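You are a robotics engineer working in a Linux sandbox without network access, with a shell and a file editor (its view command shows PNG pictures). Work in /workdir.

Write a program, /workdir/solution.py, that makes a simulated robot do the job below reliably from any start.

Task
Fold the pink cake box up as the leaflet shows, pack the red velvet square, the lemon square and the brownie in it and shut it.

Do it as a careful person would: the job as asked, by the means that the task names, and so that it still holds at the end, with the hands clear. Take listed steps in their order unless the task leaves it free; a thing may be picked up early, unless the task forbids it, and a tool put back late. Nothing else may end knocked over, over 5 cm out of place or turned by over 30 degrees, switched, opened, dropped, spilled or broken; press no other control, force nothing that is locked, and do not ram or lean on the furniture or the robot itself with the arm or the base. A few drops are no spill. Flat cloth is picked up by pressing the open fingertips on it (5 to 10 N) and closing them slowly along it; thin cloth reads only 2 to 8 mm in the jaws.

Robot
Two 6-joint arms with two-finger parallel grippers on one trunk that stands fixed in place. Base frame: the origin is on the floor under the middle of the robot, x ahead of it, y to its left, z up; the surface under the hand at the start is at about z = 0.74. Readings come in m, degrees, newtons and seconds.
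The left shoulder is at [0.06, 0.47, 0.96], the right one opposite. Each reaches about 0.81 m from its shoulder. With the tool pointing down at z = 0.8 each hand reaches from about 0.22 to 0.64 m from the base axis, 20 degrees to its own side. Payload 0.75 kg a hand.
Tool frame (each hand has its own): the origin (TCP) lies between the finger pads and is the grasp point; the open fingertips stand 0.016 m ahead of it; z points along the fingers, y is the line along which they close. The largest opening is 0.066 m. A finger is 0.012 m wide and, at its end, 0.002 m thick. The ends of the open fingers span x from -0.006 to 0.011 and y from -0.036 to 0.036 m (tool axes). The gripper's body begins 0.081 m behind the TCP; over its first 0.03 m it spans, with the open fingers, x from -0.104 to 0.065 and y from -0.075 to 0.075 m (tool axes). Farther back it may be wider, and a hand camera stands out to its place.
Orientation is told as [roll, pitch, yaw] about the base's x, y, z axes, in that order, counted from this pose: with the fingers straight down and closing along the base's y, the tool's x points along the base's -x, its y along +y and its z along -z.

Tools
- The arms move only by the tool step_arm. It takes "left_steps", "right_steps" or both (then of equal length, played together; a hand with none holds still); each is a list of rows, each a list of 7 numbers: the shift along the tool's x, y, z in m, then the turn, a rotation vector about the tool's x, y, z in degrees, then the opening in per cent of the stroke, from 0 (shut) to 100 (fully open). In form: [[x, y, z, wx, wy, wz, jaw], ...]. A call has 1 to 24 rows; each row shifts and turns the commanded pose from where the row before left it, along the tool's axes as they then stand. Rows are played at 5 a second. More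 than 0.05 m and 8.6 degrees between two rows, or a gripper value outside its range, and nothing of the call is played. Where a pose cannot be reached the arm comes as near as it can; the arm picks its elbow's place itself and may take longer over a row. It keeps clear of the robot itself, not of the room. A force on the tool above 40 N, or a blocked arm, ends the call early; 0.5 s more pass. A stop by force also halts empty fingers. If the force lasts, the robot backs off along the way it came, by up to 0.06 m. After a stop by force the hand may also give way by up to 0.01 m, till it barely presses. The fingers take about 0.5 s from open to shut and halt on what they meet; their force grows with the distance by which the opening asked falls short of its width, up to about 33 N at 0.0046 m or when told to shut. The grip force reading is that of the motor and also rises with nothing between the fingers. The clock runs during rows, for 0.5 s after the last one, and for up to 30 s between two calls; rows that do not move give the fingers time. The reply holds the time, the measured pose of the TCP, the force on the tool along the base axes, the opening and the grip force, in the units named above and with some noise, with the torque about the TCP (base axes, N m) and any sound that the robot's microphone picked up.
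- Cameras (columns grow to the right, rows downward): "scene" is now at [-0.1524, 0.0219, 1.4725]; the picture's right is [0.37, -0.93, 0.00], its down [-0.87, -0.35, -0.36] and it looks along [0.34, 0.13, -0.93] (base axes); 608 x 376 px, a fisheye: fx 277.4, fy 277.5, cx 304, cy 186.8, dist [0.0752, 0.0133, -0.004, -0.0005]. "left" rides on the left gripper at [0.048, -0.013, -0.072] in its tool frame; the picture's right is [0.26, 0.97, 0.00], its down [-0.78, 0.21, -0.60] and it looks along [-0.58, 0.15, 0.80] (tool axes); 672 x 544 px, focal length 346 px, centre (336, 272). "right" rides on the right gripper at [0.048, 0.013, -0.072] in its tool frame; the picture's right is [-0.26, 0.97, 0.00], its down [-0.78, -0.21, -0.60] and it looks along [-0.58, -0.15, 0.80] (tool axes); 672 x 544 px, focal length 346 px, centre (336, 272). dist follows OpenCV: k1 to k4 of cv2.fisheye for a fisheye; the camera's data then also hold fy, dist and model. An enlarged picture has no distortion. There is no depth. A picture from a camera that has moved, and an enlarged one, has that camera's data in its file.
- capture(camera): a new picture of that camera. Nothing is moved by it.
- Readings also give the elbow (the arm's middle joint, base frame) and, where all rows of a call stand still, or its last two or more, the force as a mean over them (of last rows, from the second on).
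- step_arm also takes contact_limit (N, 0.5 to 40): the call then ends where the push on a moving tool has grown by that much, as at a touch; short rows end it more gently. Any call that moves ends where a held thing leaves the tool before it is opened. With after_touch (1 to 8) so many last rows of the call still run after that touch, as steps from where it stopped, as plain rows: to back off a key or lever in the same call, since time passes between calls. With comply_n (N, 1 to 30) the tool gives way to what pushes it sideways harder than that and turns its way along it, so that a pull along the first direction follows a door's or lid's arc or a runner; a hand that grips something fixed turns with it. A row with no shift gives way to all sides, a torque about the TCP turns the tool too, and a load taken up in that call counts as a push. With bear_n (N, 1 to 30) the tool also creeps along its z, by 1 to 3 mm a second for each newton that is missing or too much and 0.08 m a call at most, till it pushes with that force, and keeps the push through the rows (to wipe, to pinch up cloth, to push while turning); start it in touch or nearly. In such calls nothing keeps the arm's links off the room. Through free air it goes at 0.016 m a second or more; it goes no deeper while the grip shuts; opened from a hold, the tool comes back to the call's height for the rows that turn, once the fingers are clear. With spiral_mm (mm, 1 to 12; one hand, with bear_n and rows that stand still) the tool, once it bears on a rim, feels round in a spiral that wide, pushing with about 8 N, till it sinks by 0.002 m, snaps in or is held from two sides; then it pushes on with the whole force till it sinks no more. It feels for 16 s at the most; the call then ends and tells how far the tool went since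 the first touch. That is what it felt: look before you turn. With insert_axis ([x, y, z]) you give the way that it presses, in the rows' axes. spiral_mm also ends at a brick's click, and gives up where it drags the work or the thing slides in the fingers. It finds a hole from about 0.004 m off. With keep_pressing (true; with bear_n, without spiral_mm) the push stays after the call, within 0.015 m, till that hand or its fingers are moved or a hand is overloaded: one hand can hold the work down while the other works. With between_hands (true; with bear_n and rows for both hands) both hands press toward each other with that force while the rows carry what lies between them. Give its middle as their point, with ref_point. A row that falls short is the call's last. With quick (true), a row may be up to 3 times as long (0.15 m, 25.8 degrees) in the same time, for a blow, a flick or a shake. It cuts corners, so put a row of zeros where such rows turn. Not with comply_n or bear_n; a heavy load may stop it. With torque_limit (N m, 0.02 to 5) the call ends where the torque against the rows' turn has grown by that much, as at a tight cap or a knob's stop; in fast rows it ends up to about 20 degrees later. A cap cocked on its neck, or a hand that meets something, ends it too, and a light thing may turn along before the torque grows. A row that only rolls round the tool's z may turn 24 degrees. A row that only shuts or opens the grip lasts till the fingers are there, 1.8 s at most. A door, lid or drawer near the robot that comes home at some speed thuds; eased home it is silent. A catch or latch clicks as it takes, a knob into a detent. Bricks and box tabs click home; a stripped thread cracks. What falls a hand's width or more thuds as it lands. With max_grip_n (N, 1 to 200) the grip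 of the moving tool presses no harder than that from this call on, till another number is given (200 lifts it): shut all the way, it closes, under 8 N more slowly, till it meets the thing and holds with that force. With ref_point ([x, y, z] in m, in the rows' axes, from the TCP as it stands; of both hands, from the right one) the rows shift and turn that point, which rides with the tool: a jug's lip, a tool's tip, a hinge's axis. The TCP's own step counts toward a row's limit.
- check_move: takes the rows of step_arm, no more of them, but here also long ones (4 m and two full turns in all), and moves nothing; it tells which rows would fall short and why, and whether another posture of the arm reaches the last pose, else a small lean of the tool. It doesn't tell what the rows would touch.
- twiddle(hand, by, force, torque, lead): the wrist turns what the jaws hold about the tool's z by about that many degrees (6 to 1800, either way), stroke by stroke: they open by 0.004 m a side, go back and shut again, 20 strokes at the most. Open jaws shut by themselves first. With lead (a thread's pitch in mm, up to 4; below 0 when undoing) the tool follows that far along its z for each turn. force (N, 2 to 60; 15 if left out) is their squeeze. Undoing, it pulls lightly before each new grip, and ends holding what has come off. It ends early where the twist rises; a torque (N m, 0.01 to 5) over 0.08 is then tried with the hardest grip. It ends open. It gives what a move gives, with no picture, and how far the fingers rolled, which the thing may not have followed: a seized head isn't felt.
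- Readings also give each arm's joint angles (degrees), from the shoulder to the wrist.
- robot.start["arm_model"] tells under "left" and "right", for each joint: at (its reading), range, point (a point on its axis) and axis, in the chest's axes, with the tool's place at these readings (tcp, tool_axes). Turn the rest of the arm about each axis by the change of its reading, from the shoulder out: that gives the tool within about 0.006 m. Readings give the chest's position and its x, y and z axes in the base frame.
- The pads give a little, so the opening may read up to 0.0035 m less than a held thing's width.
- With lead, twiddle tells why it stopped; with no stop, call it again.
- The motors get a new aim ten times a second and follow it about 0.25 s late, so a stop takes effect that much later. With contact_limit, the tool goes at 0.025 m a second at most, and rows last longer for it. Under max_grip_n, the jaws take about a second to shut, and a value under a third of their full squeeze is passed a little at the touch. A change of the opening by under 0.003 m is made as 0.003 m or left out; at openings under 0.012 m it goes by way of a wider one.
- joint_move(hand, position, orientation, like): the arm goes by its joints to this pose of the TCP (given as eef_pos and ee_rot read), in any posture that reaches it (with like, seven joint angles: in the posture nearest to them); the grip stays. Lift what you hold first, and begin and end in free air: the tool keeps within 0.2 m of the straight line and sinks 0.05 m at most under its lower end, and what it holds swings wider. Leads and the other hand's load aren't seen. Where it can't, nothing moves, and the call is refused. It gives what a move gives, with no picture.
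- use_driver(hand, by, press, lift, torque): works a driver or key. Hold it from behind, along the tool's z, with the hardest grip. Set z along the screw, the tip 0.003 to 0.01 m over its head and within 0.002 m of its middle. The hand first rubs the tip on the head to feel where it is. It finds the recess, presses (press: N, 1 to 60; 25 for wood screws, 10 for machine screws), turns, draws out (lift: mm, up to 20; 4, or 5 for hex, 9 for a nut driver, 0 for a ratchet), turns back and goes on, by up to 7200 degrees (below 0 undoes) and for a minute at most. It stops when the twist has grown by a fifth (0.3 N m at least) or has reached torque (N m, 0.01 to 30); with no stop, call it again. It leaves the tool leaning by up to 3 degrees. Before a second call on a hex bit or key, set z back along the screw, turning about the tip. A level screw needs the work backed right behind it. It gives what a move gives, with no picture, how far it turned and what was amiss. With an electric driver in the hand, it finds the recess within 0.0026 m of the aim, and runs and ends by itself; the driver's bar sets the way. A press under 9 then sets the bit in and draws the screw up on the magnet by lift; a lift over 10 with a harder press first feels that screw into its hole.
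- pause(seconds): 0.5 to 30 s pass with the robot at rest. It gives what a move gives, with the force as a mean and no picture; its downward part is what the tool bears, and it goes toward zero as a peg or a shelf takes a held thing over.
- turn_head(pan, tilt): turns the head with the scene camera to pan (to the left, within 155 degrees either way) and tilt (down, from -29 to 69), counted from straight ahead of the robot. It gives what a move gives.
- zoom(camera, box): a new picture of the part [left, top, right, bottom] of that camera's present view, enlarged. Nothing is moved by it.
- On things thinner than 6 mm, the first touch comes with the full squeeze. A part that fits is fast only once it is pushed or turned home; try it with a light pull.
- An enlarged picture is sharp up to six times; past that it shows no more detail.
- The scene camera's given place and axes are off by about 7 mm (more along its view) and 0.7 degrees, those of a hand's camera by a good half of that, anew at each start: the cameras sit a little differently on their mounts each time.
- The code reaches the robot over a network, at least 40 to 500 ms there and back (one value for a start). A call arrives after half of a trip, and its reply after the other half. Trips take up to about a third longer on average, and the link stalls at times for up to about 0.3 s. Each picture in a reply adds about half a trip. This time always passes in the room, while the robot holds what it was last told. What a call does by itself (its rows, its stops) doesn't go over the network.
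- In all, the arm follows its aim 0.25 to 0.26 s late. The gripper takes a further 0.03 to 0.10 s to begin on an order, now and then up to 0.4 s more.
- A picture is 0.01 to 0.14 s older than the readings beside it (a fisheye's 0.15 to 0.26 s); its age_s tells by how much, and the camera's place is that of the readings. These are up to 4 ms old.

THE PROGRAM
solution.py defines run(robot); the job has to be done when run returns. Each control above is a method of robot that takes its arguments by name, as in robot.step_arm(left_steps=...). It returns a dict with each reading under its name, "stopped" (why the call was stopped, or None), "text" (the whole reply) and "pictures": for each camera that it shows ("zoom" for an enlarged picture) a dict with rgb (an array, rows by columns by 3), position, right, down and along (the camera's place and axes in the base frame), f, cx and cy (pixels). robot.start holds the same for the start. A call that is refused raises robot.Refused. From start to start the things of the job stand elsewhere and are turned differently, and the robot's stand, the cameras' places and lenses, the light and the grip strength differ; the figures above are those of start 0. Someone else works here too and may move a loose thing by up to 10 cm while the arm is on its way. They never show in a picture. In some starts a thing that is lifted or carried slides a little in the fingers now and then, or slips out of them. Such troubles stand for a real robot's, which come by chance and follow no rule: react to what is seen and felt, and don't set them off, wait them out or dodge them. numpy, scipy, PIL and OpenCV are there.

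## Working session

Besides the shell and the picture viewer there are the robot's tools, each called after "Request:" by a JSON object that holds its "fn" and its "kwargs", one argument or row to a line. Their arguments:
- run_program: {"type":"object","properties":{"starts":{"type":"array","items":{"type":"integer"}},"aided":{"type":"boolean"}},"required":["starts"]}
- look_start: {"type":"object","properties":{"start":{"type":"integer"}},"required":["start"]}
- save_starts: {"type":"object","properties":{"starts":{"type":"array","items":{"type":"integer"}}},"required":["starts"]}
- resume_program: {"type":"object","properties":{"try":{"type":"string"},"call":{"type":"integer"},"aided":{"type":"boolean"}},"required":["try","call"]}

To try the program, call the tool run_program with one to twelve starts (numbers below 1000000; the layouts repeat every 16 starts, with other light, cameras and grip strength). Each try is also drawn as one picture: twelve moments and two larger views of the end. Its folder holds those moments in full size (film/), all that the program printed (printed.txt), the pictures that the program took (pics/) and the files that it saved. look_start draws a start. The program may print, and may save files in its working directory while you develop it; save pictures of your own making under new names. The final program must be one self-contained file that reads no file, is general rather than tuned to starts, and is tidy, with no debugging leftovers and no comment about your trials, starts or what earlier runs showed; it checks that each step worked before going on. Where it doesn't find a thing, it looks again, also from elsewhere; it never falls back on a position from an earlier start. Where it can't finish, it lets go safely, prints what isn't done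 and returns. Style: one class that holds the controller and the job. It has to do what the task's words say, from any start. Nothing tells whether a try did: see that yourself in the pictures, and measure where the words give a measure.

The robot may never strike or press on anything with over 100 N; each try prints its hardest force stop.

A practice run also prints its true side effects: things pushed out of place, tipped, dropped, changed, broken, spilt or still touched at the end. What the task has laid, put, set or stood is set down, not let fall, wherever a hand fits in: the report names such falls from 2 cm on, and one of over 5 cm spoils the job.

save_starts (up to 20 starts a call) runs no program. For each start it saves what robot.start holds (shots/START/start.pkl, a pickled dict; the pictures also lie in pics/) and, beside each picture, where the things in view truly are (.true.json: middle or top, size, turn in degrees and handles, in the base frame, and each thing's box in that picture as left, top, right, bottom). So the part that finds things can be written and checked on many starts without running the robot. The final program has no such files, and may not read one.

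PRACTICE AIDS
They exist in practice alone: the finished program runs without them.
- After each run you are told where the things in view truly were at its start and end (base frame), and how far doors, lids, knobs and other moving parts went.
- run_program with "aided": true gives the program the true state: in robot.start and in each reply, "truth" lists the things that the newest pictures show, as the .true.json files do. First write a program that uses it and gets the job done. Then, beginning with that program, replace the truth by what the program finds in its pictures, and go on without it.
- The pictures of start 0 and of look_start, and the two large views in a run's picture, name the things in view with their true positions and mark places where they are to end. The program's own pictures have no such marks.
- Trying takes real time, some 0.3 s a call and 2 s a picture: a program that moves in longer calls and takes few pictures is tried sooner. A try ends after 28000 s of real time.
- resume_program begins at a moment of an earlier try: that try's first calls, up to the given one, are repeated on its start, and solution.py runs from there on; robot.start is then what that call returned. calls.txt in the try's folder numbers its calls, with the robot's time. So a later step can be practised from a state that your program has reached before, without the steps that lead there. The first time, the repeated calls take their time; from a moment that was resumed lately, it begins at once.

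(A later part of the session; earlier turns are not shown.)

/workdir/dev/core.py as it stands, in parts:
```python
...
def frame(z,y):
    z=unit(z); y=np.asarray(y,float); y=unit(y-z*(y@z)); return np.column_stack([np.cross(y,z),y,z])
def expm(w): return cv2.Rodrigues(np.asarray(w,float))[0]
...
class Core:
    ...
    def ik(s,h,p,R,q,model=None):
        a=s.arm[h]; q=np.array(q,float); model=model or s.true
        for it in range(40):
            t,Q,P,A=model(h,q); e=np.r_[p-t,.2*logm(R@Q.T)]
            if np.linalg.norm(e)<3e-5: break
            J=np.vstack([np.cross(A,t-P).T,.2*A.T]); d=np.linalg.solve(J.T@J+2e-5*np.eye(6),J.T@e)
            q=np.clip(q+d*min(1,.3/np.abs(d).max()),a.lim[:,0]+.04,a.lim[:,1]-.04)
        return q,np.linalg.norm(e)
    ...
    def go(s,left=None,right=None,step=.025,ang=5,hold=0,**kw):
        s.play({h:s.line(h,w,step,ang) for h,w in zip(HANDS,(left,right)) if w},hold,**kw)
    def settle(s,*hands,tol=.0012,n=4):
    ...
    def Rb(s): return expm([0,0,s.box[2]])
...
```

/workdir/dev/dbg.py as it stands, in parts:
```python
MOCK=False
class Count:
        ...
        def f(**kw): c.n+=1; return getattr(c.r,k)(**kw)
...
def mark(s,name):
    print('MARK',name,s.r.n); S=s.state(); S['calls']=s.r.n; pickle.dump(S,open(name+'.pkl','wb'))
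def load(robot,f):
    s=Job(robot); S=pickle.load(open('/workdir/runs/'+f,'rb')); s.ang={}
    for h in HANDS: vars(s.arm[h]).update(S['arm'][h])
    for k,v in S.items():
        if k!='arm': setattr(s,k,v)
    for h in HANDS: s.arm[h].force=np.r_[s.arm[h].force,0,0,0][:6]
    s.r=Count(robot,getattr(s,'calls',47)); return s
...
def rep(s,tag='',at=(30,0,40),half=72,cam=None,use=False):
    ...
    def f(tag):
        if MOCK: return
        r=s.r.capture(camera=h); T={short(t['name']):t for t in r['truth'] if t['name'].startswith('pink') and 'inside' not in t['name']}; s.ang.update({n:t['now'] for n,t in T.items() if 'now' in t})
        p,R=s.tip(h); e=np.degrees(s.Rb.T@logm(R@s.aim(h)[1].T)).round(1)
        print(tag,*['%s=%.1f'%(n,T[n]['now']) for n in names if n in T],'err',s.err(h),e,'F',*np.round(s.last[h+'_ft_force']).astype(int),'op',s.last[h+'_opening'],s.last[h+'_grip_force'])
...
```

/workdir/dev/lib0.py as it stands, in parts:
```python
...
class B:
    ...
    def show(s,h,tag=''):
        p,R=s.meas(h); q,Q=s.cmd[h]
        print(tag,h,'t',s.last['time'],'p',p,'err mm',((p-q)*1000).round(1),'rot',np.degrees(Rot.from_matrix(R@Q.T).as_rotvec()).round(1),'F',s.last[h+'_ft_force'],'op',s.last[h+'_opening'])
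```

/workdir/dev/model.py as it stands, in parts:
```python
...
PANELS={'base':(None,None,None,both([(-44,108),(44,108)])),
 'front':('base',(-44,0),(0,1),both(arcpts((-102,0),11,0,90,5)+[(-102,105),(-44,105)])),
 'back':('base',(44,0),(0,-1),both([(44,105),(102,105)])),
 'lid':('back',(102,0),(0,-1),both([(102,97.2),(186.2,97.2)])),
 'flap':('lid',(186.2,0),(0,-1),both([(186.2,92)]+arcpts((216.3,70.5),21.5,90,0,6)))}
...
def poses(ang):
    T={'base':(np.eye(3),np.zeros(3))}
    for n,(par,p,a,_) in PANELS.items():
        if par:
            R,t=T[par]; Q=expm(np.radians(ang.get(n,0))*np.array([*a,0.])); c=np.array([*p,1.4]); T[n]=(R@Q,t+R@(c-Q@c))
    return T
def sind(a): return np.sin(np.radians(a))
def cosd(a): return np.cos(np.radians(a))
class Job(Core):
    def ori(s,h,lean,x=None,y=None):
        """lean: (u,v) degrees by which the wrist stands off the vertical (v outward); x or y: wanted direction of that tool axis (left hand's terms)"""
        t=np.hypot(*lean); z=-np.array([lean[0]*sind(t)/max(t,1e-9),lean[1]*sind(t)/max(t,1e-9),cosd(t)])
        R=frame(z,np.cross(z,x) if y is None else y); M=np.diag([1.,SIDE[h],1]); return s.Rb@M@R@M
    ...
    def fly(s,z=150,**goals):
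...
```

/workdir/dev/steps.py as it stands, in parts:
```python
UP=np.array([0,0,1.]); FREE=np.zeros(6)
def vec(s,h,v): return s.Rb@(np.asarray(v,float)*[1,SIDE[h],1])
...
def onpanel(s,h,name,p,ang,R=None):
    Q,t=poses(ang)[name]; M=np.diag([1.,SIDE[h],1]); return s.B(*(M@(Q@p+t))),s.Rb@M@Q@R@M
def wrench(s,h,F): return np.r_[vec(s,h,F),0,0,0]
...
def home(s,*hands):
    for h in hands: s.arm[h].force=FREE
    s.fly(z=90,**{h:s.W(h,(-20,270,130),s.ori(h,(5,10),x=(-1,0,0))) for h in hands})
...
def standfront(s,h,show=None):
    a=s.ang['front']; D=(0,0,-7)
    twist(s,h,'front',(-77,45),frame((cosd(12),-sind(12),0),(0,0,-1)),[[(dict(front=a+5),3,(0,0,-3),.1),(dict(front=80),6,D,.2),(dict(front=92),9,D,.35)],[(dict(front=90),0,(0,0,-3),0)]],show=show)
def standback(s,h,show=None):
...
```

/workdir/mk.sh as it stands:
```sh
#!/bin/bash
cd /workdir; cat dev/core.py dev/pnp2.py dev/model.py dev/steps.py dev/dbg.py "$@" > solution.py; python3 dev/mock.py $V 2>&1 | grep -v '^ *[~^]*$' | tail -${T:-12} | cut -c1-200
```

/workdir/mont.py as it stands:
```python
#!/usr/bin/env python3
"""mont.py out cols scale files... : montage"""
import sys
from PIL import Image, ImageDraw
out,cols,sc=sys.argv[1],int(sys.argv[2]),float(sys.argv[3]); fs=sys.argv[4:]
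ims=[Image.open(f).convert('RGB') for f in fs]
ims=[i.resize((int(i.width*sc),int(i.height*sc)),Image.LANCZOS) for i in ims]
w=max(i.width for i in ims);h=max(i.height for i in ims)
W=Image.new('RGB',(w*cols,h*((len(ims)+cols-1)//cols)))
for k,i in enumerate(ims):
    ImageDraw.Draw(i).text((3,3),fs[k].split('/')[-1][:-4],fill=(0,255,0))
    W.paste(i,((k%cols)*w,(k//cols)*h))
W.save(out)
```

```bash
cd /workdir && cat dev/dbg.py dev/mock.py dev/pnp2.py; for f in 15 16 17 18 19 20 21 22 23 24 25 26; do echo "--- e$f"; cat dev/e$f.py; done; cat zs.sh
```

```text
MOCK=False
class Count:
    def __init__(c,r,n): c.r=r; c.n=n; c.start=r.start; c.Refused=r.Refused
    def __getattr__(c,k):
        def f(**kw): c.n+=1; return getattr(c.r,k)(**kw)
        return f
def mark(s,name):
    print('MARK',name,s.r.n); S=s.state(); S['calls']=s.r.n; pickle.dump(S,open(name+'.pkl','wb'))
def load(robot,f):
    s=Job(robot); S=pickle.load(open('/workdir/runs/'+f,'rb')); s.ang={}
    for h in HANDS: vars(s.arm[h]).update(S['arm'][h])
    for k,v in S.items():
        if k!='arm': setattr(s,k,v)
    for h in HANDS: s.arm[h].force=np.r_[s.arm[h].force,0,0,0][:6]
    s.r=Count(robot,getattr(s,'calls',47)); return s
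def scene_box(s,p,half):
    if not hasattr(s,'sc'): s.sc=s.r.capture(camera='scene')['pictures']['scene']
    c=s.sc; d=np.array(p)-c['position']; x=np.array([[[d@c['right']/(d@c['along']),d@c['down']/(d@c['along'])]]])
    u,v=cv2.fisheye.distortPoints(x,np.array([[c['f'],0,c['cx']],[0,c['fy'],c['cy']],[0,0,1]]),c['dist'])[0,0]
    return [int(u-half),int(v-half),int(u+half),int(v+half)]
def short(n):
    w=n.replace('pink cake box','').split()
    if not w: return 'base'
    if w[0] in('left','right'): return w[0][0].upper()+{'front':'fear','back':'bear','lid':'wing','outer':'outer','wall':'top','inner':'inner'}[w[1]]
    return {'tuck':'flap'}.get(w[0],w[0])
def angles(T):
    A={n:t['now'] for n,t in T.items() if 'now' in t}
    if 'base' not in T: return A
    y=np.radians(T['base']['yaw']+90)
    def el(k,sg):
        X=[np.array(T[g+k]['axis'])*m*sg for g,m in(('L',1),('R',-1)) if g+k in T]
        if X: x=np.mean(X,0); return (np.degrees(np.arctan2(x[2],sg*(x[0]*np.cos(y)+x[1]*np.sin(y))))+60)%360-60
    for n,a in(('back',el('bear',1)),('front',el('fear',-1))):
        if n not in A and a is not None: A[n]=a
    a=el('wing',1)
    if 'lid' not in A and a is not None and 'back' in A: A['lid']=a-A['back']
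    return A
def truthbox(T):
    A=poses(angles(T)); M=[[0,0]]; X=[T['base']['centre'][:2]]
    for n,t in T.items():
        if 'pivot' in t and (PANELS[n][0]=='base' or PANELS[PANELS[n][0]][0]=='base' and (PANELS[n][0] in T or n.endswith('ear'))):
            par,p,a,H=PANELS[n]; p=np.array([*p,1.4])
            if n.endswith('ear'): p[0]=73.25*np.sign(H[0][0])
            M.append((A[par][0]@p+A[par][1])[:2]/1000); X.append(t['pivot'][:2])
    M=np.array(M)@[1,1j]; X=np.array(X)@[1,1j]; a=np.angle(((X-X.mean())*(M-M.mean()).conj()).sum()) if len(M)>2 else np.radians(T['base']['yaw']+90); c=X.mean()-M.mean()*np.exp(1j*a)
    return np.array([c.real,c.imag,a])
def rep(s,tag='',at=(30,0,40),half=72,cam=None,use=False):
    if MOCK: return
    r=s.r.capture(camera=cam) if cam else s.r.zoom(camera='scene',box=scene_box(s,s.B(*at),half))
    T={short(t['name']):t for t in r.get('truth',[]) if t['name'].startswith('pink') and 'inside' not in t['name']}; s.truth=r.get('truth',[])
    A=angles(T); s.ang.update(A); pose=''
    if 'base' in T:
        b=truthbox(T)
        if not hasattr(s,'off'): s.off=s.box-b
        d=b+s.off-s.box; pose='d %.1f %.1f %.1f tilt %d'%(d[0]*1e3,d[1]*1e3,np.degrees(d[2]),T['base']['tilt'])
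        if use: s.box=b+s.off
    P=getattr(s,'prev',{}); s.prev=dict(P,**{n:a for n,a in A.items() if abs(a-P.get(n,0))>1.2}); print(tag,'|',' '.join('%s%d'%(n,round(A[n])) for n in PANELS if n in A and abs(A[n]-P.get(n,0))>1.2),'|',pose,'|',*[h[0]+'%d,%d,%d'%tuple(s.err(h).round())+' F%d,%d,%d'%tuple(s.last[h+'_ft_force']) for h in HANDS])
    pickle.dump(dict(pic=list(r['pictures'].values())[0],truth=s.truth,tag=tag,box=s.box,off=getattr(s,'off',0),tips={h:s.tip(h) for h in HANDS}),open('v%03d.pk'%s.r.n,'wb'))
def drift(s,h,name,c,w,tag=''):
    if MOCK: return
    r=s.r.capture(camera=h); T={short(t['name']):t for t in r['truth'] if t['name'].startswith('pink') and 'inside' not in t['name']}; th=T[name]['now'] if name in T else np.nan
    p,R=s.tip(h); m=np.array([1,SIDE[h],1]); w=np.array([*w,0.]); g=np.sign(R[:,1]@s.Rb@(w*m)); X=(s.Rb.T@(p+R[:,1]*g*s.last[h+'_opening']/2-s.B(0,0)))*1000*m-[*c,1.4]
    e=w*cosd(th)+np.array([0,0,sind(th)]); n=-w*sind(th)+np.array([0,0,cosd(th)]); s.ang[name]=th
    print('%s %s=%.1f r=%.1f up=%.1f lat=%.1f'%(tag,name,th,X@e,X@n,X@np.cross(w,[0,0,1])),s.last[h+'_ft_force'],s.last[h+'_opening'],s.last[h+'_grip_force'])
def peek(s,h,*names):
    def f(tag):
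        if MOCK: return
        r=s.r.capture(camera=h); T={short(t['name']):t for t in r['truth'] if t['name'].startswith('pink') and 'inside' not in t['name']}; s.ang.update({n:t['now'] for n,t in T.items() if 'now' in t})
        p,R=s.tip(h); e=np.degrees(s.Rb.T@logm(R@s.aim(h)[1].T)).round(1)
        print(tag,*['%s=%.1f'%(n,T[n]['now']) for n in names if n in T],'err',s.err(h),e,'F',*np.round(s.last[h+'_ft_force']).astype(int),'op',s.last[h+'_opening'],s.last[h+'_grip_force'])
    return f
"""dry run of solution.py: perfect tracking, no pictures; prints clearances"""
import cv2,sys,os,pickle,numpy as np,itertools,traceback
from scipy.spatial import cKDTree
os.chdir('/tmp'); G={'__name__':'m'}; exec(compile(open('/workdir/solution.py').read(),'/workdir/solution.py','exec'),G)
def boxpts(x,y,z,d=10):
    A=[np.linspace(a,b,int((b-a)/d)+2) for a,b in(x,y,z)]; P=np.array(list(itertools.product(*A))); return P[((P==P.min(0))|(P==P.max(0))).any(1)]
BODY=np.vstack([boxpts((-38,22),(-75,75),(-123,-97)),boxpts((22,66),(-24,24),(-115,-92)),boxpts((-122,-70),(-22,22),(-162,-113)),boxpts((-70,20),(-25,25),(-162,-123)),boxpts((-32,32),(-32,32),(-250,-162),15)])
def cloud(s,h,q,jaw):
    F=[(x,g*(jaw*.33+y),-d) for d in range(0,97,8) for g in(1,-1) for x in(-4.9-.35*min(d,70),0,4.9+.25*min(d,70)) for y in(.09*min(d,60),2.2+.42*min(d,55))]
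    p,R,P,A=s.true(h,q); return p+np.vstack([BODY,F])@R.T/1000,len(BODY),P
class Mock:
    class Refused(Exception): pass
    def __init__(m):
        m.start=pickle.load(open('/workdir/shots/7/start.pkl','rb')); m.start['truth']=[]; m.n=0
    def reply(m):
        m.n+=1; r=dict(m.start); r['stopped']=None; r['text']='time'
        for h in G['HANDS']:
            q=m.s.arm[h].q; p,R=m.s.fk(h,q)[:2]; r[h+'_eef_pos']=p; r[h+'_ee_rot']=G['R2rpy'](R); r[h+'_joint angles']=np.degrees(np.insert(q,2,0)); r[h+'_opening']=m.s.arm[h].jaw*.00066
        return r
    def __getattr__(m,k): return lambda **kw:m.reply()
m=Mock(); old=G['load']; seen={}
def load(robot,f):
    m.s=s=old(robot,f); s.resync=lambda h:None; s.last=m.reply(); s.snap=lambda h:None; play=s.play
    def checked(paths,hold=0,**kw):
        fr=traceback.extract_stack(); where=' < '.join(f'{f.name}:{f.lineno}' for f in fr[-2:0:-1][:3])
        for k in range(max(map(len,paths.values()))):
            C={h:cloud(s,h,*(paths[h][min(k,len(paths[h])-1)][:2] if h in paths else (s.arm[h].q,s.arm[h].jaw))) for h in G['HANDS']}
            D={'hands':(cKDTree(C['left'][0]).query(C['right'][0],distance_upper_bound=.03)[0].min(),.015)}
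            for h,(X,n,P) in C.items():
                D[h+' body-table']=(X[:n,2].min()-.74,.012); D[h+' platform']=(np.maximum(X[:,0]-.185,X[:,2]-.843).min(),.006)
                if h in paths:
                    q=paths[h][min(k,len(paths[h])-1)][0]; D[h+' j4(deg)']=(abs(np.degrees(q[4]))/1e3,.014); L=s.arm[h].lim; g=np.degrees(np.minimum(q-L[:,0],L[:,1]-q)); D[h+' limit%d(deg)'%g.argmin()]=(g.min()/1e3,.008)
                    for nm,(Q,t) in G['poses'](s.ang).items():
                        if Q[2,2]<.97:
                            Y=((X[:None if 'fly' in where else n]-s.B(0,0))@s.Rb*1000-t)@Q; poly=np.array(G['PANELS'][nm][3],'f4'); near=Y[np.abs(Y[:,2]-1.4)<8]
                            ins=[y for y in near if cv2.pointPolygonTest(poly,(float(y[0]),float(y[1])),True)>-3]
                            if ins: D[h+' body-'+nm]=(min(abs(y[2]-1.4) for y in ins)/1e3,.008)
            for k2,(d,lim) in D.items():
                if d<lim: seen[k2,where]=min(seen.get((k2,where),1),d)
        play(paths,hold,**kw)
    s.play=checked; return s
G['load']=load; G['print']=(lambda *a,**k:None) if len(sys.argv)<2 else print; G['MOCK']=True
try: G['run'](m); print('mock ok',m.n,'calls')
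finally:
    for (k,w),d in seen.items(): print('CLEAR %s %.0f mm @ %s'%(k,d*1e3,w))
def outline():
    arc=lambda c,r,a0,a1,n:[(c[0]+r*np.cos(a),c[1]+r*np.sin(a)) for a in np.radians(np.linspace(a0,a1,n))]
    H=arc((-102,0),11,0,90,5)+[(-102,105),(-99.3,105),(-99.3,119),(-84.3,144),(-50.8,144),(-47.2,140.5),None,(-45.3,144),(-45.3,165.5),(-41.6,165.5),(-41.6,173),(-38.6,227.6),(-9.6,227.6),None,(9.6,227.6),(38.6,227.6),(41.6,173),(41.6,165.5),(45.3,165.5),(45.3,144),None,(47.2,140.5),(50.8,144),(84.3,144),(99.3,119),(99.3,108),None,(105.7,106),(109.3,115),(122.3,131),(141,145),(162.8,145),(178.8,97.2),(186.2,97.2),(186.2,92)]+arc((216.3,70.5),21.5,90,0,6)+[(237.8,0)]+[None,(-10.5,98.8),(10.5,98.8),(10.5,103.2),(-10.5,103.2),(-10.5,98.8)][::1]
    P=[];N=[];ID=[]
    for k,(a,b) in enumerate(zip(H,H[1:])):
        if a is None or b is None: continue
        a=np.array(a);b=np.array(b);L=np.linalg.norm(b-a)
        if L<4: continue
        t=(b-a)/L; n=np.array([-t[1],t[0]]); m=max(1,int(L/4))
        for j in range(m):
            p=a+(b-a)*(j+.5)/m
            for sg in(1,-1): P.append([p[0],sg*p[1],0]);N.append([n[0],sg*n[1],0]);ID.append(k)
    return np.array(P)/1000,np.array(N),np.array(ID),H
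def fitcam(c,X,N,R=None,p=None):
    rgb=cv2.GaussianBlur(c['rgb'].astype('f4'),(0,0),0.8); S=rgb[...,0]-rgb[...,1]
    dark=cv2.dilate(cv2.morphologyEx((rgb.max(2)<75).astype('u1'),cv2.MORPH_OPEN,np.ones((9,9),'u1')),np.ones((9,9),'u1')).astype('f4')
    R=camR(c) if R is None else R; p=np.array(c['position']) if p is None else p; h,w=S.shape
    for W in(60,50,40,30,20,14,8,5,4,4):
        uv,z=proj(c,R,p,X); n=proj(c,R,p,X+N*1e-3)[0]-uv; t=proj(c,R,p,X+np.cross(N,[0,0,1])*1e-3)[0]-uv
        nn=np.column_stack([-t[:,1],t[:,0]]); nn*=np.sign((nn*n).sum(1))[:,None]/np.linalg.norm(nn,axis=1)[:,None]
        ok=(z>0.03)&(uv[:,0]>3)&(uv[:,0]<w-3)&(uv[:,1]>3)&(uv[:,1]<h-3)
        k=np.arange(-W-1,W+1.1,.5); Q=uv[:,None]+nn[:,None]*k[None,:,None]
        s=samp(S,Q); g=s[:,:-4]-s[:,4:]; g[samp(dark,Q)[:,2:-2]>0]=0; kk=k[2:-2]
        j=(g*np.exp(-.5*(kk/W)**2)).argmax(1); I=np.arange(len(X)); gm=g[I,j]; ok&=(gm>15)&(j>0)&(j<len(kk)-1)
        j=np.clip(j,1,len(kk)-2); a,b_,d=g[I,j-1],g[I,j],g[I,j+1]; r=kk[j]+.5*np.clip(.5*(a-d)/np.minimum(a-2*b_+d,-1e-3),-1,1)
        if ok.sum()<20: return None
        J=np.zeros((len(X),6))
        for i in range(6):
            e=np.zeros(6);e[i]=1e-5; J[:,i]=((proj(c,Rot.from_rotvec(e[3:]).as_matrix()@R,p+e[:3],X)[0]-uv)*nn).sum(1)/1e-5
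        x=np.zeros(6); sc=max(W/4,.7)
        for it in range(6):
            wt=ok/(1+((r-J@x)/sc)**2); Hh=(J*wt[:,None]).T@J+np.diag([1/.01**2]*3+[1/.08**2]*3)*sc**2*(W>10); x=np.linalg.solve(Hh,(J*wt[:,None]).T@r)
        R=Rot.from_rotvec(x[3:]).as_matrix()@R; p=p+x[:3]
    res=r-J@x; good=ok&(np.abs(res)<1.5)
    return dict(R=R,p=p,n=good.sum(),nok=ok.sum(),rms=res[good].std(),res=res,good=good,mm=res/np.abs((n*nn).sum(1)),cov=np.linalg.inv(Hh)*.25)
--- e15
def run(robot):
    s=load(robot,'019_start7/a.pkl'); h='left'
    prise(s,h,(-102,75),(-1,0),66,35,flip=-1,show=peek(s,h,'front')); rep(s,'front',use=True)
    prise(s,h,(151,145),(0,1),58,30,flip=1,side=-32,lift=3,grip=10,N=14,show=peek(s,h,'Lwing')); rep(s,'wing',use=True)
    mark(s,'a')
--- e16
def run(robot):
    s=load(robot,'019_start7/a.pkl')
    prise(s,'left',(-102,75),(-1,0),66,21,flip=-1,N=20,grip=16)
    s.fly(left=s.W('left',(-40,200,110),s.ori('left',(-10,20),y=(1,0,0)))); rep(s,'front',use=True); h='right'
    prise(s,h,(151,145),(0,1),58,28,flip=1,side=-30,lift=3,grip=10,N=14); rep(s,'wing',use=True)
    mark(s,'a')
    backwall(s,h,show=lambda t:rep(s,t)); mark(s,'b')
--- e17
def run(robot):
    s=load(robot,'025_start7/a.pkl'); h='right'; sh=lambda t:rep(s,t)
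    backwall(s,h,show=sh); rep(s,'b',use=True); mark(s,'b')
    frontwall(s,h,4,80,-15,show=sh); rep(s,'c',use=True); mark(s,'c')
    frontwall(s,h,40,152,18,show=sh); rep(s,'d',use=True); mark(s,'d')
--- e18
def run(robot):
    s=load(robot,'025_start7/a.pkl'); h='left'; sh=lambda t:rep(s,t)
    s.fly(right=s.W('right',(60,260,150),s.ori('right',(-10,20),y=(1,0,0))))
    prise(s,h,(-102,75),(-1,0),66,52,flip=-1,side=12,N=18,grip=16,show=sh); rep(s,'b',use=True); mark(s,'b')
    rollwall(s,h,s.ang.get('front',25) if not MOCK else 25,150,show=sh); rep(s,'c',use=True); mark(s,'c')
--- e19
def run(robot):
    s=load(robot,'028_start7/c.pkl'); sh=lambda t:rep(s,t)
    backwall(s,'right',show=sh); rep(s,'a',use=True); mark(s,'a')
--- e20
def run(robot):
    s=load(robot,'029_start7/a.pkl'); sh=lambda t:rep(s,t); s.ang.update(front=68,back=81)
    home(s,*HANDS); s.resync('left'); s.resync('right'); rep(s,'home',use=True); mark(s,'a')
    for h,o in(HANDS,HANDS[::-1]):
        off=hold(s,o)
        for f in(1,0): ear(s,h,f,show=sh if h=='left' else None); rep(s,'ear',use=True)
        off(); home(s,*HANDS); rep(s,h,use=True); mark(s,h)
--- e21
def run(robot):
    s=load(robot,'031_start7/right.pkl'); sh=lambda t:rep(s,t,at=(0,-120,40),half=55); h,o='right','left'
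    off=hold(s,o); edgelift(s,h); sh('lift'); mark(s,'a')
    sidewall(s,h,18 if MOCK else s.ang['Router'],show=sh); mark(s,'b')
    off(); home(s,*HANDS); rep(s,h,use=True); mark(s,'c')
--- e22
def run(robot):
    s=load(robot,'033_start7/c.pkl'); sh=lambda t:rep(s,t,at=(0,0,40),half=65); h,o='left','right'
    seat(s,o); rep(s,'seat',use=True); home(s,o)
    off=hold(s,o,v=54,jaw=40); edgelift(s,h); sh('lift'); assert MOCK or s.ang["Louter"]>8; mark(s,'a')
    sidewall(s,h,18 if MOCK else s.ang['Louter']); sh('side'); 
    pushwall(s,h,True,show=sh);  mark(s,'b')
    off(); home(s,o); seat(s,h); sh('seat'); home(s,h); rep(s,h,use=True); mark(s,'c')
--- e23
def run(robot):
    s=load(robot,'037_start7/p.pkl'); sh=lambda t:rep(s,t,at=(0,60,40),half=65); h,o='left','right'
    rep(s,'go',use=True)
    off=hold(s,o,v=54,jaw=40); scoop(s,h,show=sh); assert MOCK or s.ang["Louter"]>15; mark(s,'a')
    sidewall(s,h,35 if MOCK else s.ang['Louter']); sh('side'); 
    pushwall(s,h,True,show=sh);  mark(s,'b')
    off(); home(s,o); seat(s,h); sh('seat'); home(s,h); rep(s,h,use=True); mark(s,'c')
--- e24
def run(robot):
    s=load(robot,'040_start7/a.pkl'); sh=lambda t:rep(s,t,at=(0,100,40),half=42); h,o='left','right'
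    sidewall(s,h,s.ang['Louter'],show=sh)
--- e25
def run(robot):
    s=load(robot,'040_start7/a.pkl'); sh=lambda t:rep(s,t,at=(0,100,40),half=42); h,o='left','right'
    sidewall(s,h,31,12,show=sh); mark(s,'d')
    s.lift(o,z=100); home(s,o); seat(s,h); home(s,h); rep(s,h,use=True); mark(s,'c')
--- e26
def run(robot):
    s=load(robot,'044_start7/c.pkl'); sh=lambda t:rep(s,t,at=(30,0,80),half=70); h,o='left','right'
    def look(**k): home(s,*HANDS); rep(s,'look',use=True); MOCK and s.ang.update(k)
    standfront(s,h,show=sh); look(front=88); mark(s,'a')
    standback(s,o,show=sh); look(back=88); mark(s,'b')
    wingroll(s,h,show=sh); look(Lwing=77); mark(s,'c')
    wingroll(s,o,show=sh); look(Rwing=77); mark(s,'d')
    flaproll(s,h,show=sh); look(flap=48); mark(s,'e')
    if not MOCK: return
    crimp(s,h,'flap',s.ang['flap'],20,15,show=sh); look(flap=105)
    crimp(s,h,'Lwing',s.ang['Lwing'],141,12,r=36,M=.15,show=sh); look()
#!/bin/bash
# zs.sh run first count [cols scale]: montage of zoom pictures of a run
cd /workdir; f=($(ls runs/$1_*/pics/*_zoom.png)); python3 mont.py /tmp/m.png ${4:-3} ${5:-0.7} ${f[@]:$2:$3}; echo ${#f[@]}
```

```bash
cd /workdir && ls runs/044_start7 runs/044_start7/pics | head -60; cat runs/044_start7/printed.txt | cut -c1-220 | tail -50; ls start0/pics
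```

```text
runs/044_start7:
c.pkl
calls.txt
d.pkl
film
film.png
pics
printed.txt
solution.py
v300.pk
v302.pk
v304.pk
v306.pk
v308.pk
v310.pk
v312.pk
v314.pk
v323.pk

runs/044_start7/pics:
352_zoom.json
352_zoom.png
356_scene.json
356_scene.png
357_zoom.json
357_zoom.png
359_zoom.json
359_zoom.png
361_zoom.json
361_zoom.png
363_zoom.json
363_zoom.png
365_zoom.json
365_zoom.png
367_zoom.json
367_zoom.png
369_zoom.json
369_zoom.png
371_zoom.json
371_zoom.png
381_zoom.json
381_zoom.png
88,10,22 | front64 back69 Lbear89 Lwing16 Louter89 Ltop9 Linner22 Rfear89 Rbear89 Router89 Rtop91 Rinner88 | d 0.2 0.4 0.0 tilt 0 | l-3,-3,2 F-9,8,3 r-2,1,1 F-1,-3,24
86,50,40 | Lfear86 Lbear87 Louter85 Ltop54 Linner37 | d 0.3 0.5 -0.0 tilt 0 | l-2,2,-1 F-8,8,4 r-2,1,1 F0,-3,25
80,72,52 | Lfear84 Lbear85 Louter80 Ltop75 Linner50 | d 0.2 0.5 -0.0 tilt 0 | l0,4,-1 F-10,10,6 r-2,1,1 F0,-2,24
84,82,68 | Lfear88 Lbear88 Louter87 Linner83 | d 0.2 0.5 -0.0 tilt 0 | l2,7,-1 F-9,10,4 r-2,1,1 F-1,-2,25
88,85,78 | Linner87 | d 0.2 0.5 0.0 tilt 0 | l2,2,3 F-7,12,4 r-2,1,1 F-1,-2,25
squeeze 0.0086 25 | Lfear89 Lbear89 Louter90 Ltop71 Linner109 | d 0.4 0.2 0.0 tilt 0 | l3,1,4 F-8,13,7 r-1,0,1 F0,-3,25
open |  | d 0.4 0.3 0.0 tilt 0 | l3,1,4 F0,1,0 r-2,0,1 F-1,-3,25
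off |  | d 0.4 0.3 0.0 tilt 0 | l-1,0,-2 F-1,1,-8 r-2,0,1 F0,-2,25
MARK d 314
  HEARD click
left | Ltop95 Linner85 Rwing3 | d 0.6 -0.1 0.0 tilt 0 | l2,-2,1 F12,-8,-1 r-1,0,4 F7,2,-3
MARK c 323
000_left.json
000_left.png
000_right.json
000_right.png
000_scene.json
000_scene.png
```

View /workdir/runs/044_start7/pics/381_zoom.png

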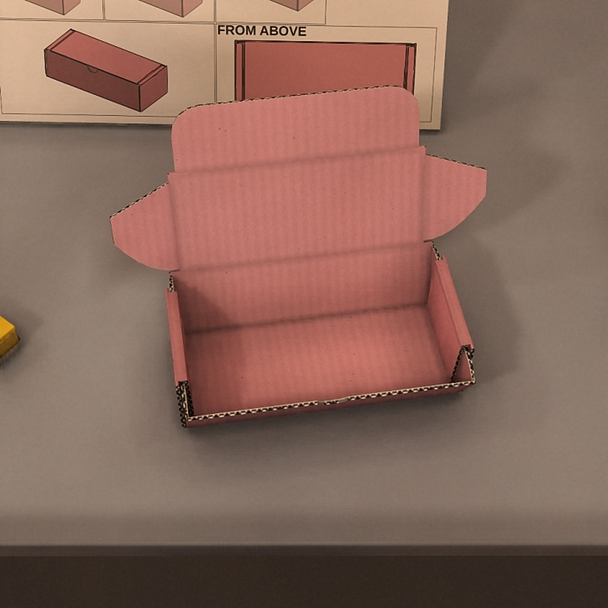

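```bash
cd /workdir && python3 -c "
import pickle
d=pickle.load(open('runs/044_start7/v323.pk','rb'))
for t in d['truth']: print({k:v for k,v in t.items() if k!='box'})
" | cut -c1-330; ls pics | head
```

```text
{'name': 'pink cake box', 'centre': [0.385, -0.02, 0.741], 'size': [0.216, 0.088, 0.003], 'yaw': -81.0, 'tilt': 0, 'foot_top_z': [0.74, 0.743]}
{'name': 'red velvet square', 'centre': [0.338, 0.334, 0.755], 'size': [0.046, 0.046, 0.03], 'yaw': 145.0, 'tilt': 0, 'foot_top_z': [0.74, 0.77]}
{'name': 'pink cake box inside', 'top': [0.389, -0.02, 0.743], 'size': [0.172, 0.061], 'yaw': -81.0}
{'name': 'lemon square', 'centre': [0.399, 0.245, 0.754], 'size': [0.046, 0.046, 0.028], 'yaw': 142.0, 'tilt': 0, 'foot_top_z': [0.74, 0.768]}
{'name': 'brownie', 'centre': [0.433, -0.307, 0.752], 'size': [0.046, 0.046, 0.025], 'yaw': -84.0, 'tilt': 0, 'foot_top_z': [0.74, 0.765]}
{'name': 'pink cake box left lid wing', 'centre': [0.44, 0.106, 0.837], 'handles': [[0.435, 0.125, 0.847]], 'moves': 'turns', 'axis': [0.33, 0.05, 0.94], 'pivot': [0.448, 0.087, 0.834], 'now': 16.1, 'shut_open': [90.0, 0.0]}
{'name': 'pink cake box left wall top', 'centre': [0.37, 0.084, 0.799], 'moves': 'turns', 'axis': [0.99, 0.15, 0.0], 'pivot': [0.369, 0.088, 0.799], 'now': 94.6, 'shut_open': [90.0, 0.0]}
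{'name': 'pink cake box right wall top', 'centre': [0.401, -0.125, 0.799], 'moves': 'turns', 'axis': [-0.99, -0.15, 0.0], 'pivot': [0.402, -0.128, 0.799], 'now': 91.0, 'shut_open': [90.0, 0.0]}
{'name': 'pink cake box right lid wing', 'centre': [0.479, -0.125, 0.836], 'handles': [[0.484, -0.145, 0.844]], 'moves': 'turns', 'axis': [-0.33, -0.05, -0.94], 'pivot': [0.477, -0.104, 0.834], 'now': 3.0, 'shut_open': [90.0, 0.0]}
{'name': 'pink cake box left outer wall', 'centre': [0.369, 0.087, 0.771], 'moves': 'turns', 'axis': [0.99, 0.15, 0.0], 'pivot': [0.369, 0.087, 0.741], 'now': 89.1, 'shut_open': [90.0, 0.0]}
{'name': 'pink cake box left front ear', 'centre': [0.331, 0.078, 0.774], 'handles': [[0.344, 0.08, 0.777]], 'moves': 'turns', 'axis': [0.44, 0.07, -0.89], 'pivot': [0.313, 0.075, 0.768], 'now': 88.9, 'shut_open': [90.0, 0.0]}
{'name': 'pink cake box right outer wall', 'centre': [0.402, -0.128, 0.771], 'moves': 'turns', 'axis': [-0.99, -0.15, 0.0], 'pivot': [0.402, -0.127, 0.741], 'now': 89.1, 'shut_open': [90.0, 0.0]}
{'name': 'pink cake box right front ear', 'centre': [0.362, -0.13, 0.774], 'handles': [[0.376, -0.128, 0.777]], 'moves': 'turns', 'axis': [-0.44, -0.07, 0.89], 'pivot': [0.344, -0.132, 0.768], 'now': 88.9, 'shut_open': [90.0, 0.0]}
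{'name': 'pink cake box left inner wall', 'centre': [0.37, 0.08, 0.771], 'handles': [[0.37, 0.08, 0.75]], 'moves': 'turns', 'axis': [0.99, 0.15, 0.0], 'pivot': [0.37, 0.081, 0.799], 'now': 84.6, 'shut_open': [90.0, 0.0]}
{'name': 'pink cake box left back ear', 'centre': [0.405, 0.089, 0.774], 'handles': [[0.392, 0.088, 0.775]], 'moves': 'turns', 'axis': [0.35, 0.05, 0.94], 'pivot': [0.424, 0.092, 0.769], 'now': 88.9, 'shut_open': [90.0, 0.0]}
{'name': 'pink cake box right inner wall', 'centre': [0.401, -0.121, 0.771], 'handles': [[0.401, -0.12, 0.75]], 'moves': 'turns', 'axis': [-0.99, -0.15, 0.0], 'pivot': [0.401, -0.121, 0.799], 'now': 88.3, 'shut_open': [90.0, 0.0]}
```

```bash
cd /workdir && sed -i 's/frame((cosd(12),-sind(12),0),(0,0,-1))/frame((cosd(12),-sind(12),0),(0,0,1))/' dev/steps.py && T=30 ./mk.sh dev/e26.py; ls runs/001*/pics runs/002*/pics 2>/dev/null | head -30
```

```text
Traceback (most recent call last):
  File "/workdir/dev/mock.py", line 43, in <module>
    try: G['run'](m); print('mock ok',m.n,'calls')
  File "/workdir/solution.py", line 511, in run
    standback(s,o,show=sh); look(back=88); mark(s,'b')
  File "/workdir/solution.py", line 418, in standback
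    twist(s,h,'flap',(216,30),frame((-cosd(25),-sind(25),0),(0,0,1)),[[(dict(back=a+5),0,(-1,0,-2)),(dict(back=82,lid=2),0,(-1.5,0,-7)),(dict(back=92,lid=5),0,(-2,0,-8))],[(dict(back=90,lid=0),0,(0,0,
  File "/workdir/solution.py", line 408, in twist
    s.fly(z=z,**{h:G({},back=depth+14,jaw=jaw)[:3]}); s.go(**{h:[G({},jaw=jaw)]},step=.01,hold=1); s.settle(h,n=2)
  File "/workdir/solution.py", line 238, in fly
    up=s.line(h,[([p[0],p[1],max(top,p[2])],R)],.04,8); P1=np.array([P[0],P[1],max(top,P[2])]); q1=s.solve(h,P1,Q); q0=up[-1][0]
  File "/workdir/solution.py", line 249, in solve
    if best[0]>.003: raise RuntimeError(f'unreachable {h} {best[0]:.3f} {p} {np.degrees(best[1]).round(0)}')
RuntimeError: unreachable right 0.039 [ 0.5011 -0.0485  0.955 ] [ 32.  57.  21.  30. 104. 128.]
runs/002_start0/pics:
000_left.json
000_left.png
000_right.json
000_right.png
000_scene.json
000_scene.png
004_scene.json
004_scene.png
005_zoom.json
005_zoom.png
006_zoom.json
006_zoom.png
```

```bash
cd /workdir && ls runs/00[1-5]*/pics | grep zoom | head; python3 mont.py /tmp/m.png 2 1.0 runs/002_start0/pics/005_zoom.png runs/002_start0/pics/006_zoom.png
```

```text
005_zoom.json
005_zoom.png
006_zoom.json
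006_zoom.png
004_zoom.json
004_zoom.png
005_zoom.json
005_zoom.png
032_zoom.json
032_zoom.png
```

View /tmp/m.png

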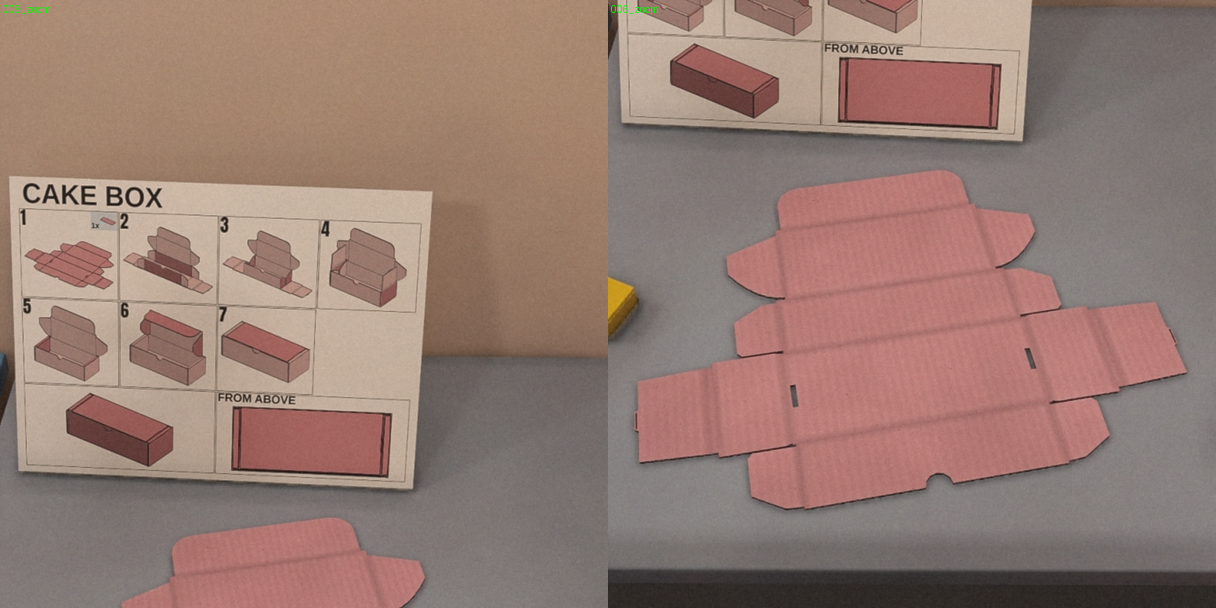

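```bash
cd /workdir && cat >> dev/steps.py <<'EOF'
def carry(s,h,name,p,R,ang,lag=0,F=(0,0,0),m=0,back=0,jaw=0):
    par,_,axis,_=PANELS[name]; M=np.diag([1.,SIDE[h],1]); A=dict(s.ang,**ang)
    P,Q=onpanel(s,h,name,np.array([*p,1.4])-R[:,2]*back,A,R); w=s.Rb@M@poses(A)[name][0]@[*axis,0]*SIDE[h]
    return P,expm(w*np.radians(lag))@Q,jaw,np.r_[vec(s,h,F),w*m]
def each(f): return {h:f(h) for h in HANDS}
def letgo(s,d=45,jaw=40):
    A=each(s.aim); s.go(**each(lambda h:[(*A[h],jaw,FREE)]),hold=2); s.go(**each(lambda h:[(A[h][0]-A[h][1][:,2]*d/1000,A[h][1])]))
def wings(s,top=125,show=None):
    R=frame((-cosd(6),-sind(6),0),(0,0,1)); R=R*([1,1,1] if R[1,0]>0 else [-1,-1,1]); e={'left':s.ang['Lwing'],'right':s.ang['Rwing']}; D=(-1,0,-3); end=.63*(top-15)
    G=lambda h,a,*k,**kw:carry(s,h,'Lwing',(149,131),R,dict(Lwing=a),*k,**kw)
    s.fly(z=170,**each(lambda h:G(h,e[h],12,back=32,jaw=60)[:3])); s.go(**each(lambda h:[G(h,e[h],8,jaw=60)]),step=.01,hold=1); s.settle(*HANDS,n=2)
    s.go(**each(lambda h:[G(h,e[h],3)]),hold=5,max_grip_n=25); show and show('grip')
    s.go(**each(lambda h:[G(h,a,8,D,.15) for a in np.linspace(25,75,6)]),step=.008,ang=4,hold=1); show and show('75')
    for h in HANDS:
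        s.go(**{h:[G(h,a,8,D,.15) for a in np.linspace(85,top,5)]},step=.008,ang=4,hold=1); show and show('top')
        s.go(**{h:[G(h,end+k*(top-end),8*k,D,.15*k) for k in(.75,.5,.25,0)]},step=.008,ang=4)
    letgo(s); show and show('off')
def vclose(s,show=None,r=36,lean=14):
    R=frame((-sind(lean),-cosd(lean),0),(0,0,1)); R=R*([1,1,1] if R[0,0]<0 else [-1,-1,1]); e={'left':s.ang['Lwing'],'right':s.ang['Rwing']}
    def G(h,a,gap=0,load=1):
        n=np.array([0,-sind(a),cosd(a)]); p=np.array([149,97.2+r*cosd(a),1.4+r*sind(a)])-n*(1.4+gap); op=np.clip(p[2]-np.interp(a,[100,125,165],[-8,-4,0]),0,66)
        P,Q=onpanel(s,h,'lid',p-UP*op/2,s.ang,R); f=poses(s.ang)['lid'][0]@(n*[1,1,0])*3.5*load*(gap==0)*min(1,(a-e[h])/30); return P,Q,op/.66,wrench(s,h,f)
    def at(h,d): P,Q,j,_=G(h,e[h],1); return P-Q[:,2]*d/1000,Q,j
    s.fly(z=130,**each(lambda h:at(h,25))); s.go(**each(lambda h:[at(h,3)]),step=.008); s.settle(*HANDS,n=2); show and show('at')
    for A in np.array_split(np.linspace(80,172,12),3):
        s.go(**each(lambda h:[G(h,a) for a in A]),step=.006,hold=1,max_grip_n=200); show and show('%d'%A[-1])
    A=each(s.aim); s.go(**each(lambda h:[(*A[h],0,FREE)]),hold=5); show and show('flat %.4f'%s.last['left_opening'])
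    s.go(**each(lambda h:[G(h,a,0,0) for a in(160,145,130,115,100)]+[at(h,25)]),step=.008); show and show('off')
def flap(s,top=130,k=50,show=None):
    R=frame((-cosd(k),-sind(k),0),(0,0,1)); R=R*([1,1,1] if R[0,0]<0 else [-1,-1,1]); D=(-1.5,0,-4.5); end=.63*(top-15)
    G=lambda h,a,*k,**kw:carry(s,h,'flap',(220,72),R,dict(flap=a),*k,**kw)
    s.fly(z=190,**each(lambda h:G(h,0,back=34,jaw=60)[:3])); s.go(**each(lambda h:[G(h,0,jaw=60)]),step=.01,hold=1); s.settle(*HANDS,n=2)
    s.go(**each(lambda h:[G(h,0)]),hold=5,max_grip_n=30); show and show('grip')
    for A in np.array_split(np.linspace(6,top,15),3):
        s.go(**each(lambda h:[G(h,a,min(8,a),D,.18*min(1,a/20)) for a in A]),step=.008,ang=4,hold=1); show and show('%d'%A[-1])
    s.go(**each(lambda h:[G(h,end+q*(top-end),8*q,D,.18*q) for q in(.75,.5,.25,0)]),step=.008,ang=4); letgo(s); show and show('off')
EOF
cat > dev/e26.py <<'EOF'
def run(robot):
    s=load(robot,'044_start7/c.pkl'); sh=lambda t:rep(s,t,at=(50,0,90),half=75)
    def look(**k): home(s,*HANDS); rep(s,'look',use=True); MOCK and s.ang.update(k)
    wings(s,show=sh); look(Lwing=70,Rwing=70); mark(s,'a')
    vclose(s,show=sh); look(Lwing=100,Rwing=100); mark(s,'b')
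    flap(s,show=sh); look(flap=72); mark(s,'c')
EOF
T=30 ./mk.sh dev/e26.py
```

```text
Traceback (most recent call last):
  File "/workdir/dev/mock.py", line 43, in <module>
    try: G['run'](m); print('mock ok',m.n,'calls')
  File "/workdir/solution.py", line 546, in run
    wings(s,show=sh); look(Lwing=70,Rwing=70); mark(s,'a')
  File "/workdir/solution.py", line 446, in wings
    s.fly(z=170,**each(lambda h:G(h,e[h],12,back=32,jaw=60)[:3])); s.go(**each(lambda h:[G(h,e[h],8,jaw=60)]),step=.01,hold=1); s.settle(*HANDS,n=2)
  File "/workdir/solution.py", line 238, in fly
    up=s.line(h,[([p[0],p[1],max(top,p[2])],R)],.04,8); P1=np.array([P[0],P[1],max(top,P[2])]); q1=s.solve(h,P1,Q); q0=up[-1][0]
  File "/workdir/solution.py", line 249, in solve
    if best[0]>.003: raise RuntimeError(f'unreachable {h} {best[0]:.3f} {p} {np.degrees(best[1]).round(0)}')
RuntimeError: unreachable right 0.006 [ 0.4878 -0.1389  0.91  ] [ 32.  57.  26.  13. 110. -44.]
```

```bash
cd /workdir && cat >> dev/steps.py <<'EOF'
def move(s,goal):
    W=lambda h,z,jaw,o=0:s.W(h,(0,104.5+o,z),s.ori(h,(0,8),x=(-1,0,0)),jaw)
    s.fly(z=90,**each(lambda h:W(h,75,50))); s.go(**each(lambda h:[W(h,42,50)]),step=.01,hold=1); s.settle(*HANDS,n=2); s.go(**each(lambda h:[W(h,42,0)]),hold=5,max_grip_n=15)
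    b0=s.box.copy(); P=each(lambda h:[W(h,46,0)])
    for k in np.linspace(.2,1,5):
        s.box=b0+(np.array(goal)-b0)*k
        for h in HANDS: P[h].append(W(h,46,0))
    s.go(step=.01,**P); s.go(**each(lambda h:[W(h,42,0)]),hold=1); s.go(**each(lambda h:[W(h,42,50)]),hold=2); s.go(**each(lambda h:[W(h,90,50)]))
EOF
sed -i 's/    wings(s,show=sh); look/    move(s,(.33,0,0)); look(); mark(s,"m")\n    wings(s,show=sh); look/' dev/e26.py; T=30 ./mk.sh dev/e26.py
```

```text
CLEAR left body-flap 0 mm @ go:96 < move:479 < run:554
CLEAR right body-flap 0 mm @ go:96 < move:479 < run:554
Traceback (most recent call last):
  File "/workdir/dev/mock.py", line 43, in <module>
    try: G['run'](m); print('mock ok',m.n,'calls')
  File "/workdir/solution.py", line 557, in run
    flap(s,show=sh); look(flap=72); mark(s,'c')
  File "/workdir/solution.py", line 470, in flap
    s.go(**each(lambda h:[G(h,a,min(8,a),D,.18*min(1,a/20)) for a in A]),step=.008,ang=4,hold=1); show and show('%d'%A[-1])
  File "/workdir/solution.py", line 96, in go
    s.play({h:s.line(h,w,step,ang) for h,w in zip(HANDS,(left,right)) if w},hold,**kw)
  File "/workdir/solution.py", line 70, in line
    if e>.003: raise RuntimeError(f'unreachable {h} {e:.3f} {np.degrees(q).round(0)}')
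RuntimeError: unreachable left 0.013 [  41.   16.  118.  121.   22. -173.]
```

```bash
cd /workdir && sed -i 's/R=R\*(\[1,1,1\] if R\[0,0\]<0 else \[-1,-1,1\]); D=(-1.5,0,-4.5)/R=R*([1,1,1] if R[0,0]>0 else [-1,-1,1]); D=(-1.5,0,-4.5)/' dev/steps.py; T=30 ./mk.sh dev/e26.py
```

```text
CLEAR left body-flap 0 mm @ go:96 < move:479 < run:554
CLEAR right body-flap 0 mm @ go:96 < move:479 < run:554
Traceback (most recent call last):
  File "/workdir/dev/mock.py", line 43, in <module>
    try: G['run'](m); print('mock ok',m.n,'calls')
  File "/workdir/solution.py", line 557, in run
    flap(s,show=sh); look(flap=72); mark(s,'c')
  File "/workdir/solution.py", line 470, in flap
    s.go(**each(lambda h:[G(h,a,min(8,a),D,.18*min(1,a/20)) for a in A]),step=.008,ang=4,hold=1); show and show('%d'%A[-1])
  File "/workdir/solution.py", line 96, in go
    s.play({h:s.line(h,w,step,ang) for h,w in zip(HANDS,(left,right)) if w},hold,**kw)
  File "/workdir/solution.py", line 70, in line
    if e>.003: raise RuntimeError(f'unreachable {h} {e:.3f} {np.degrees(q).round(0)}')
RuntimeError: unreachable left 0.008 [ 47.  23. 129. 173.  47. -67.]
```

```bash
cd /workdir && cat > dev/lab.py <<'EOF'
"""offline helper: exec(open('dev/lab.py').read()) gives s with a loaded state"""
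import pickle,numpy as np
src=''.join(open('/workdir/dev/%s.py'%n).read() for n in('core','pnp2','model','steps','dbg')); exec(src)
class _R:
    Refused=Exception; start=pickle.load(open('/workdir/shots/7/start.pkl','rb'))
s=load(_R(),'044_start7/c.pkl')
def trace(h,W,seed=None):
    best=None
    for q0 in([[45,10,85,0,b,r] for b in(60,-40) for r in(-120,0,120)] if seed is None else [seed]):
        q=np.radians(q0); Q=[]; E=0
        for w in W:
            for _ in range(2): q,e=s.ik(h,w[0],w[1],q)
            Q.append(np.degrees(q)); E=max(E,e)
        Q=np.array(Q); c=E*1e4+np.abs(np.diff(Q,axis=0)).max()/10+np.abs(Q[:,3]).max()/100
        if best is None or c<best[0]: best=(c,E,Q)
    return best[1],best[2]
def brief(h,W):
    E,Q=trace(h,W); return 'err %.3f '%E+' '.join('%d..%d'%(a,b) for a,b in zip(Q[0],Q[-1]))+' min|j4| %d jump %d'%(np.abs(Q[:,4]).min(),np.abs(np.diff(Q,axis=0)).max())
EOF
cat > /tmp/t.py <<'EOF'
exec(open('/workdir/dev/lab.py').read())
for x in(.33,.38):
  s.box=np.array([x,0,0.])
  for k in(20,35,50,65,80):
    for g in(1,-1):
        R=frame((-cosd(k),-sind(k),0),(0,0,g))
        print(x,k,g,brief('left',[carry(s,'left','flap',(220,72),R,dict(flap=a)) for a in np.linspace(0,138,15)]))
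EOF
python3 /tmp/t.py
```

```text
0.33 20 1 err 0.216 35..63 42..60 54..106 29..-140 86..107 -172..-109 min|j4| 23 jump 34
0.33 20 -1 err 0.000 35..64 44..60 50..104 28..-139 88..106 -51..70 min|j4| 24 jump 33
0.33 35 1 err 0.000 31..55 36..57 71..114 -136..-161 -71..105 -64..-109 min|j4| 3 jump 14
0.33 35 -1 err 0.000 31..56 37..57 69..113 -137..-160 -72..105 116..70 min|j4| 3 jump 30
0.33 50 1 err 0.043 28..46 33..53 84..119 61..172 63..100 98..-111 min|j4| 24 jump 34
0.33 50 -1 err 0.000 28..47 33..53 82..118 -119..-3 -63..-100 100..-111 min|j4| 22 jump 36
0.33 65 1 err 0.000 25..37 33..49 94..118 82..152 62..91 79..-110 min|j4| 44 jump 18
0.33 65 -1 err 0.000 26..38 33..49 93..119 -98..-26 -61..-91 80..-110 min|j4| 43 jump 18
0.33 80 1 err 0.000 25..30 37..45 100..114 102..131 68..82 61..-102 min|j4| 64 jump 12
0.33 80 -1 err 0.000 24..31 36..46 100..115 -78..-47 -67..-82 63..-103 min|j4| 62 jump 13
0.38 20 1 err 0.222 32..56 59..61 21..100 29..-147 101..102 -172..-110 min|j4| 21 jump 41
0.38 20 -1 err 0.010 32..57 62..62 16..99 29..-146 103..101 -46..69 min|j4| 22 jump 39
0.38 35 1 err 0.000 28..49 46..58 52..108 -138..-168 -79..100 -61..-109 min|j4| 2 jump 60
0.38 35 -1 err 0.000 29..50 47..58 49..107 41..12 81..-99 -59..-109 min|j4| 2 jump 32
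0.38 50 1 err 0.008 25..40 41..54 69..111 58..169 69..94 103..-109 min|j4| 24 jump 32
0.38 50 -1 err 0.000 25..41 42..54 67..111 -122..-9 -69..-94 105..-109 min|j4| 23 jump 33
0.38 65 1 err 0.000 23..32 40..51 80..109 77..147 66..86 86..-105 min|j4| 45 jump 18
0.38 65 -1 err 0.000 23..33 40..51 79..110 -102..-31 -65..-86 87..-106 min|j4| 44 jump 18
0.38 80 1 err 0.000 22..26 43..49 87..104 97..126 69..79 69..-96 min|j4| 64 jump 12
0.38 80 -1 err 0.000 22..27 42..49 86..105 -83..-52 -68..-79 70..-97 min|j4| 62 jump 13
```

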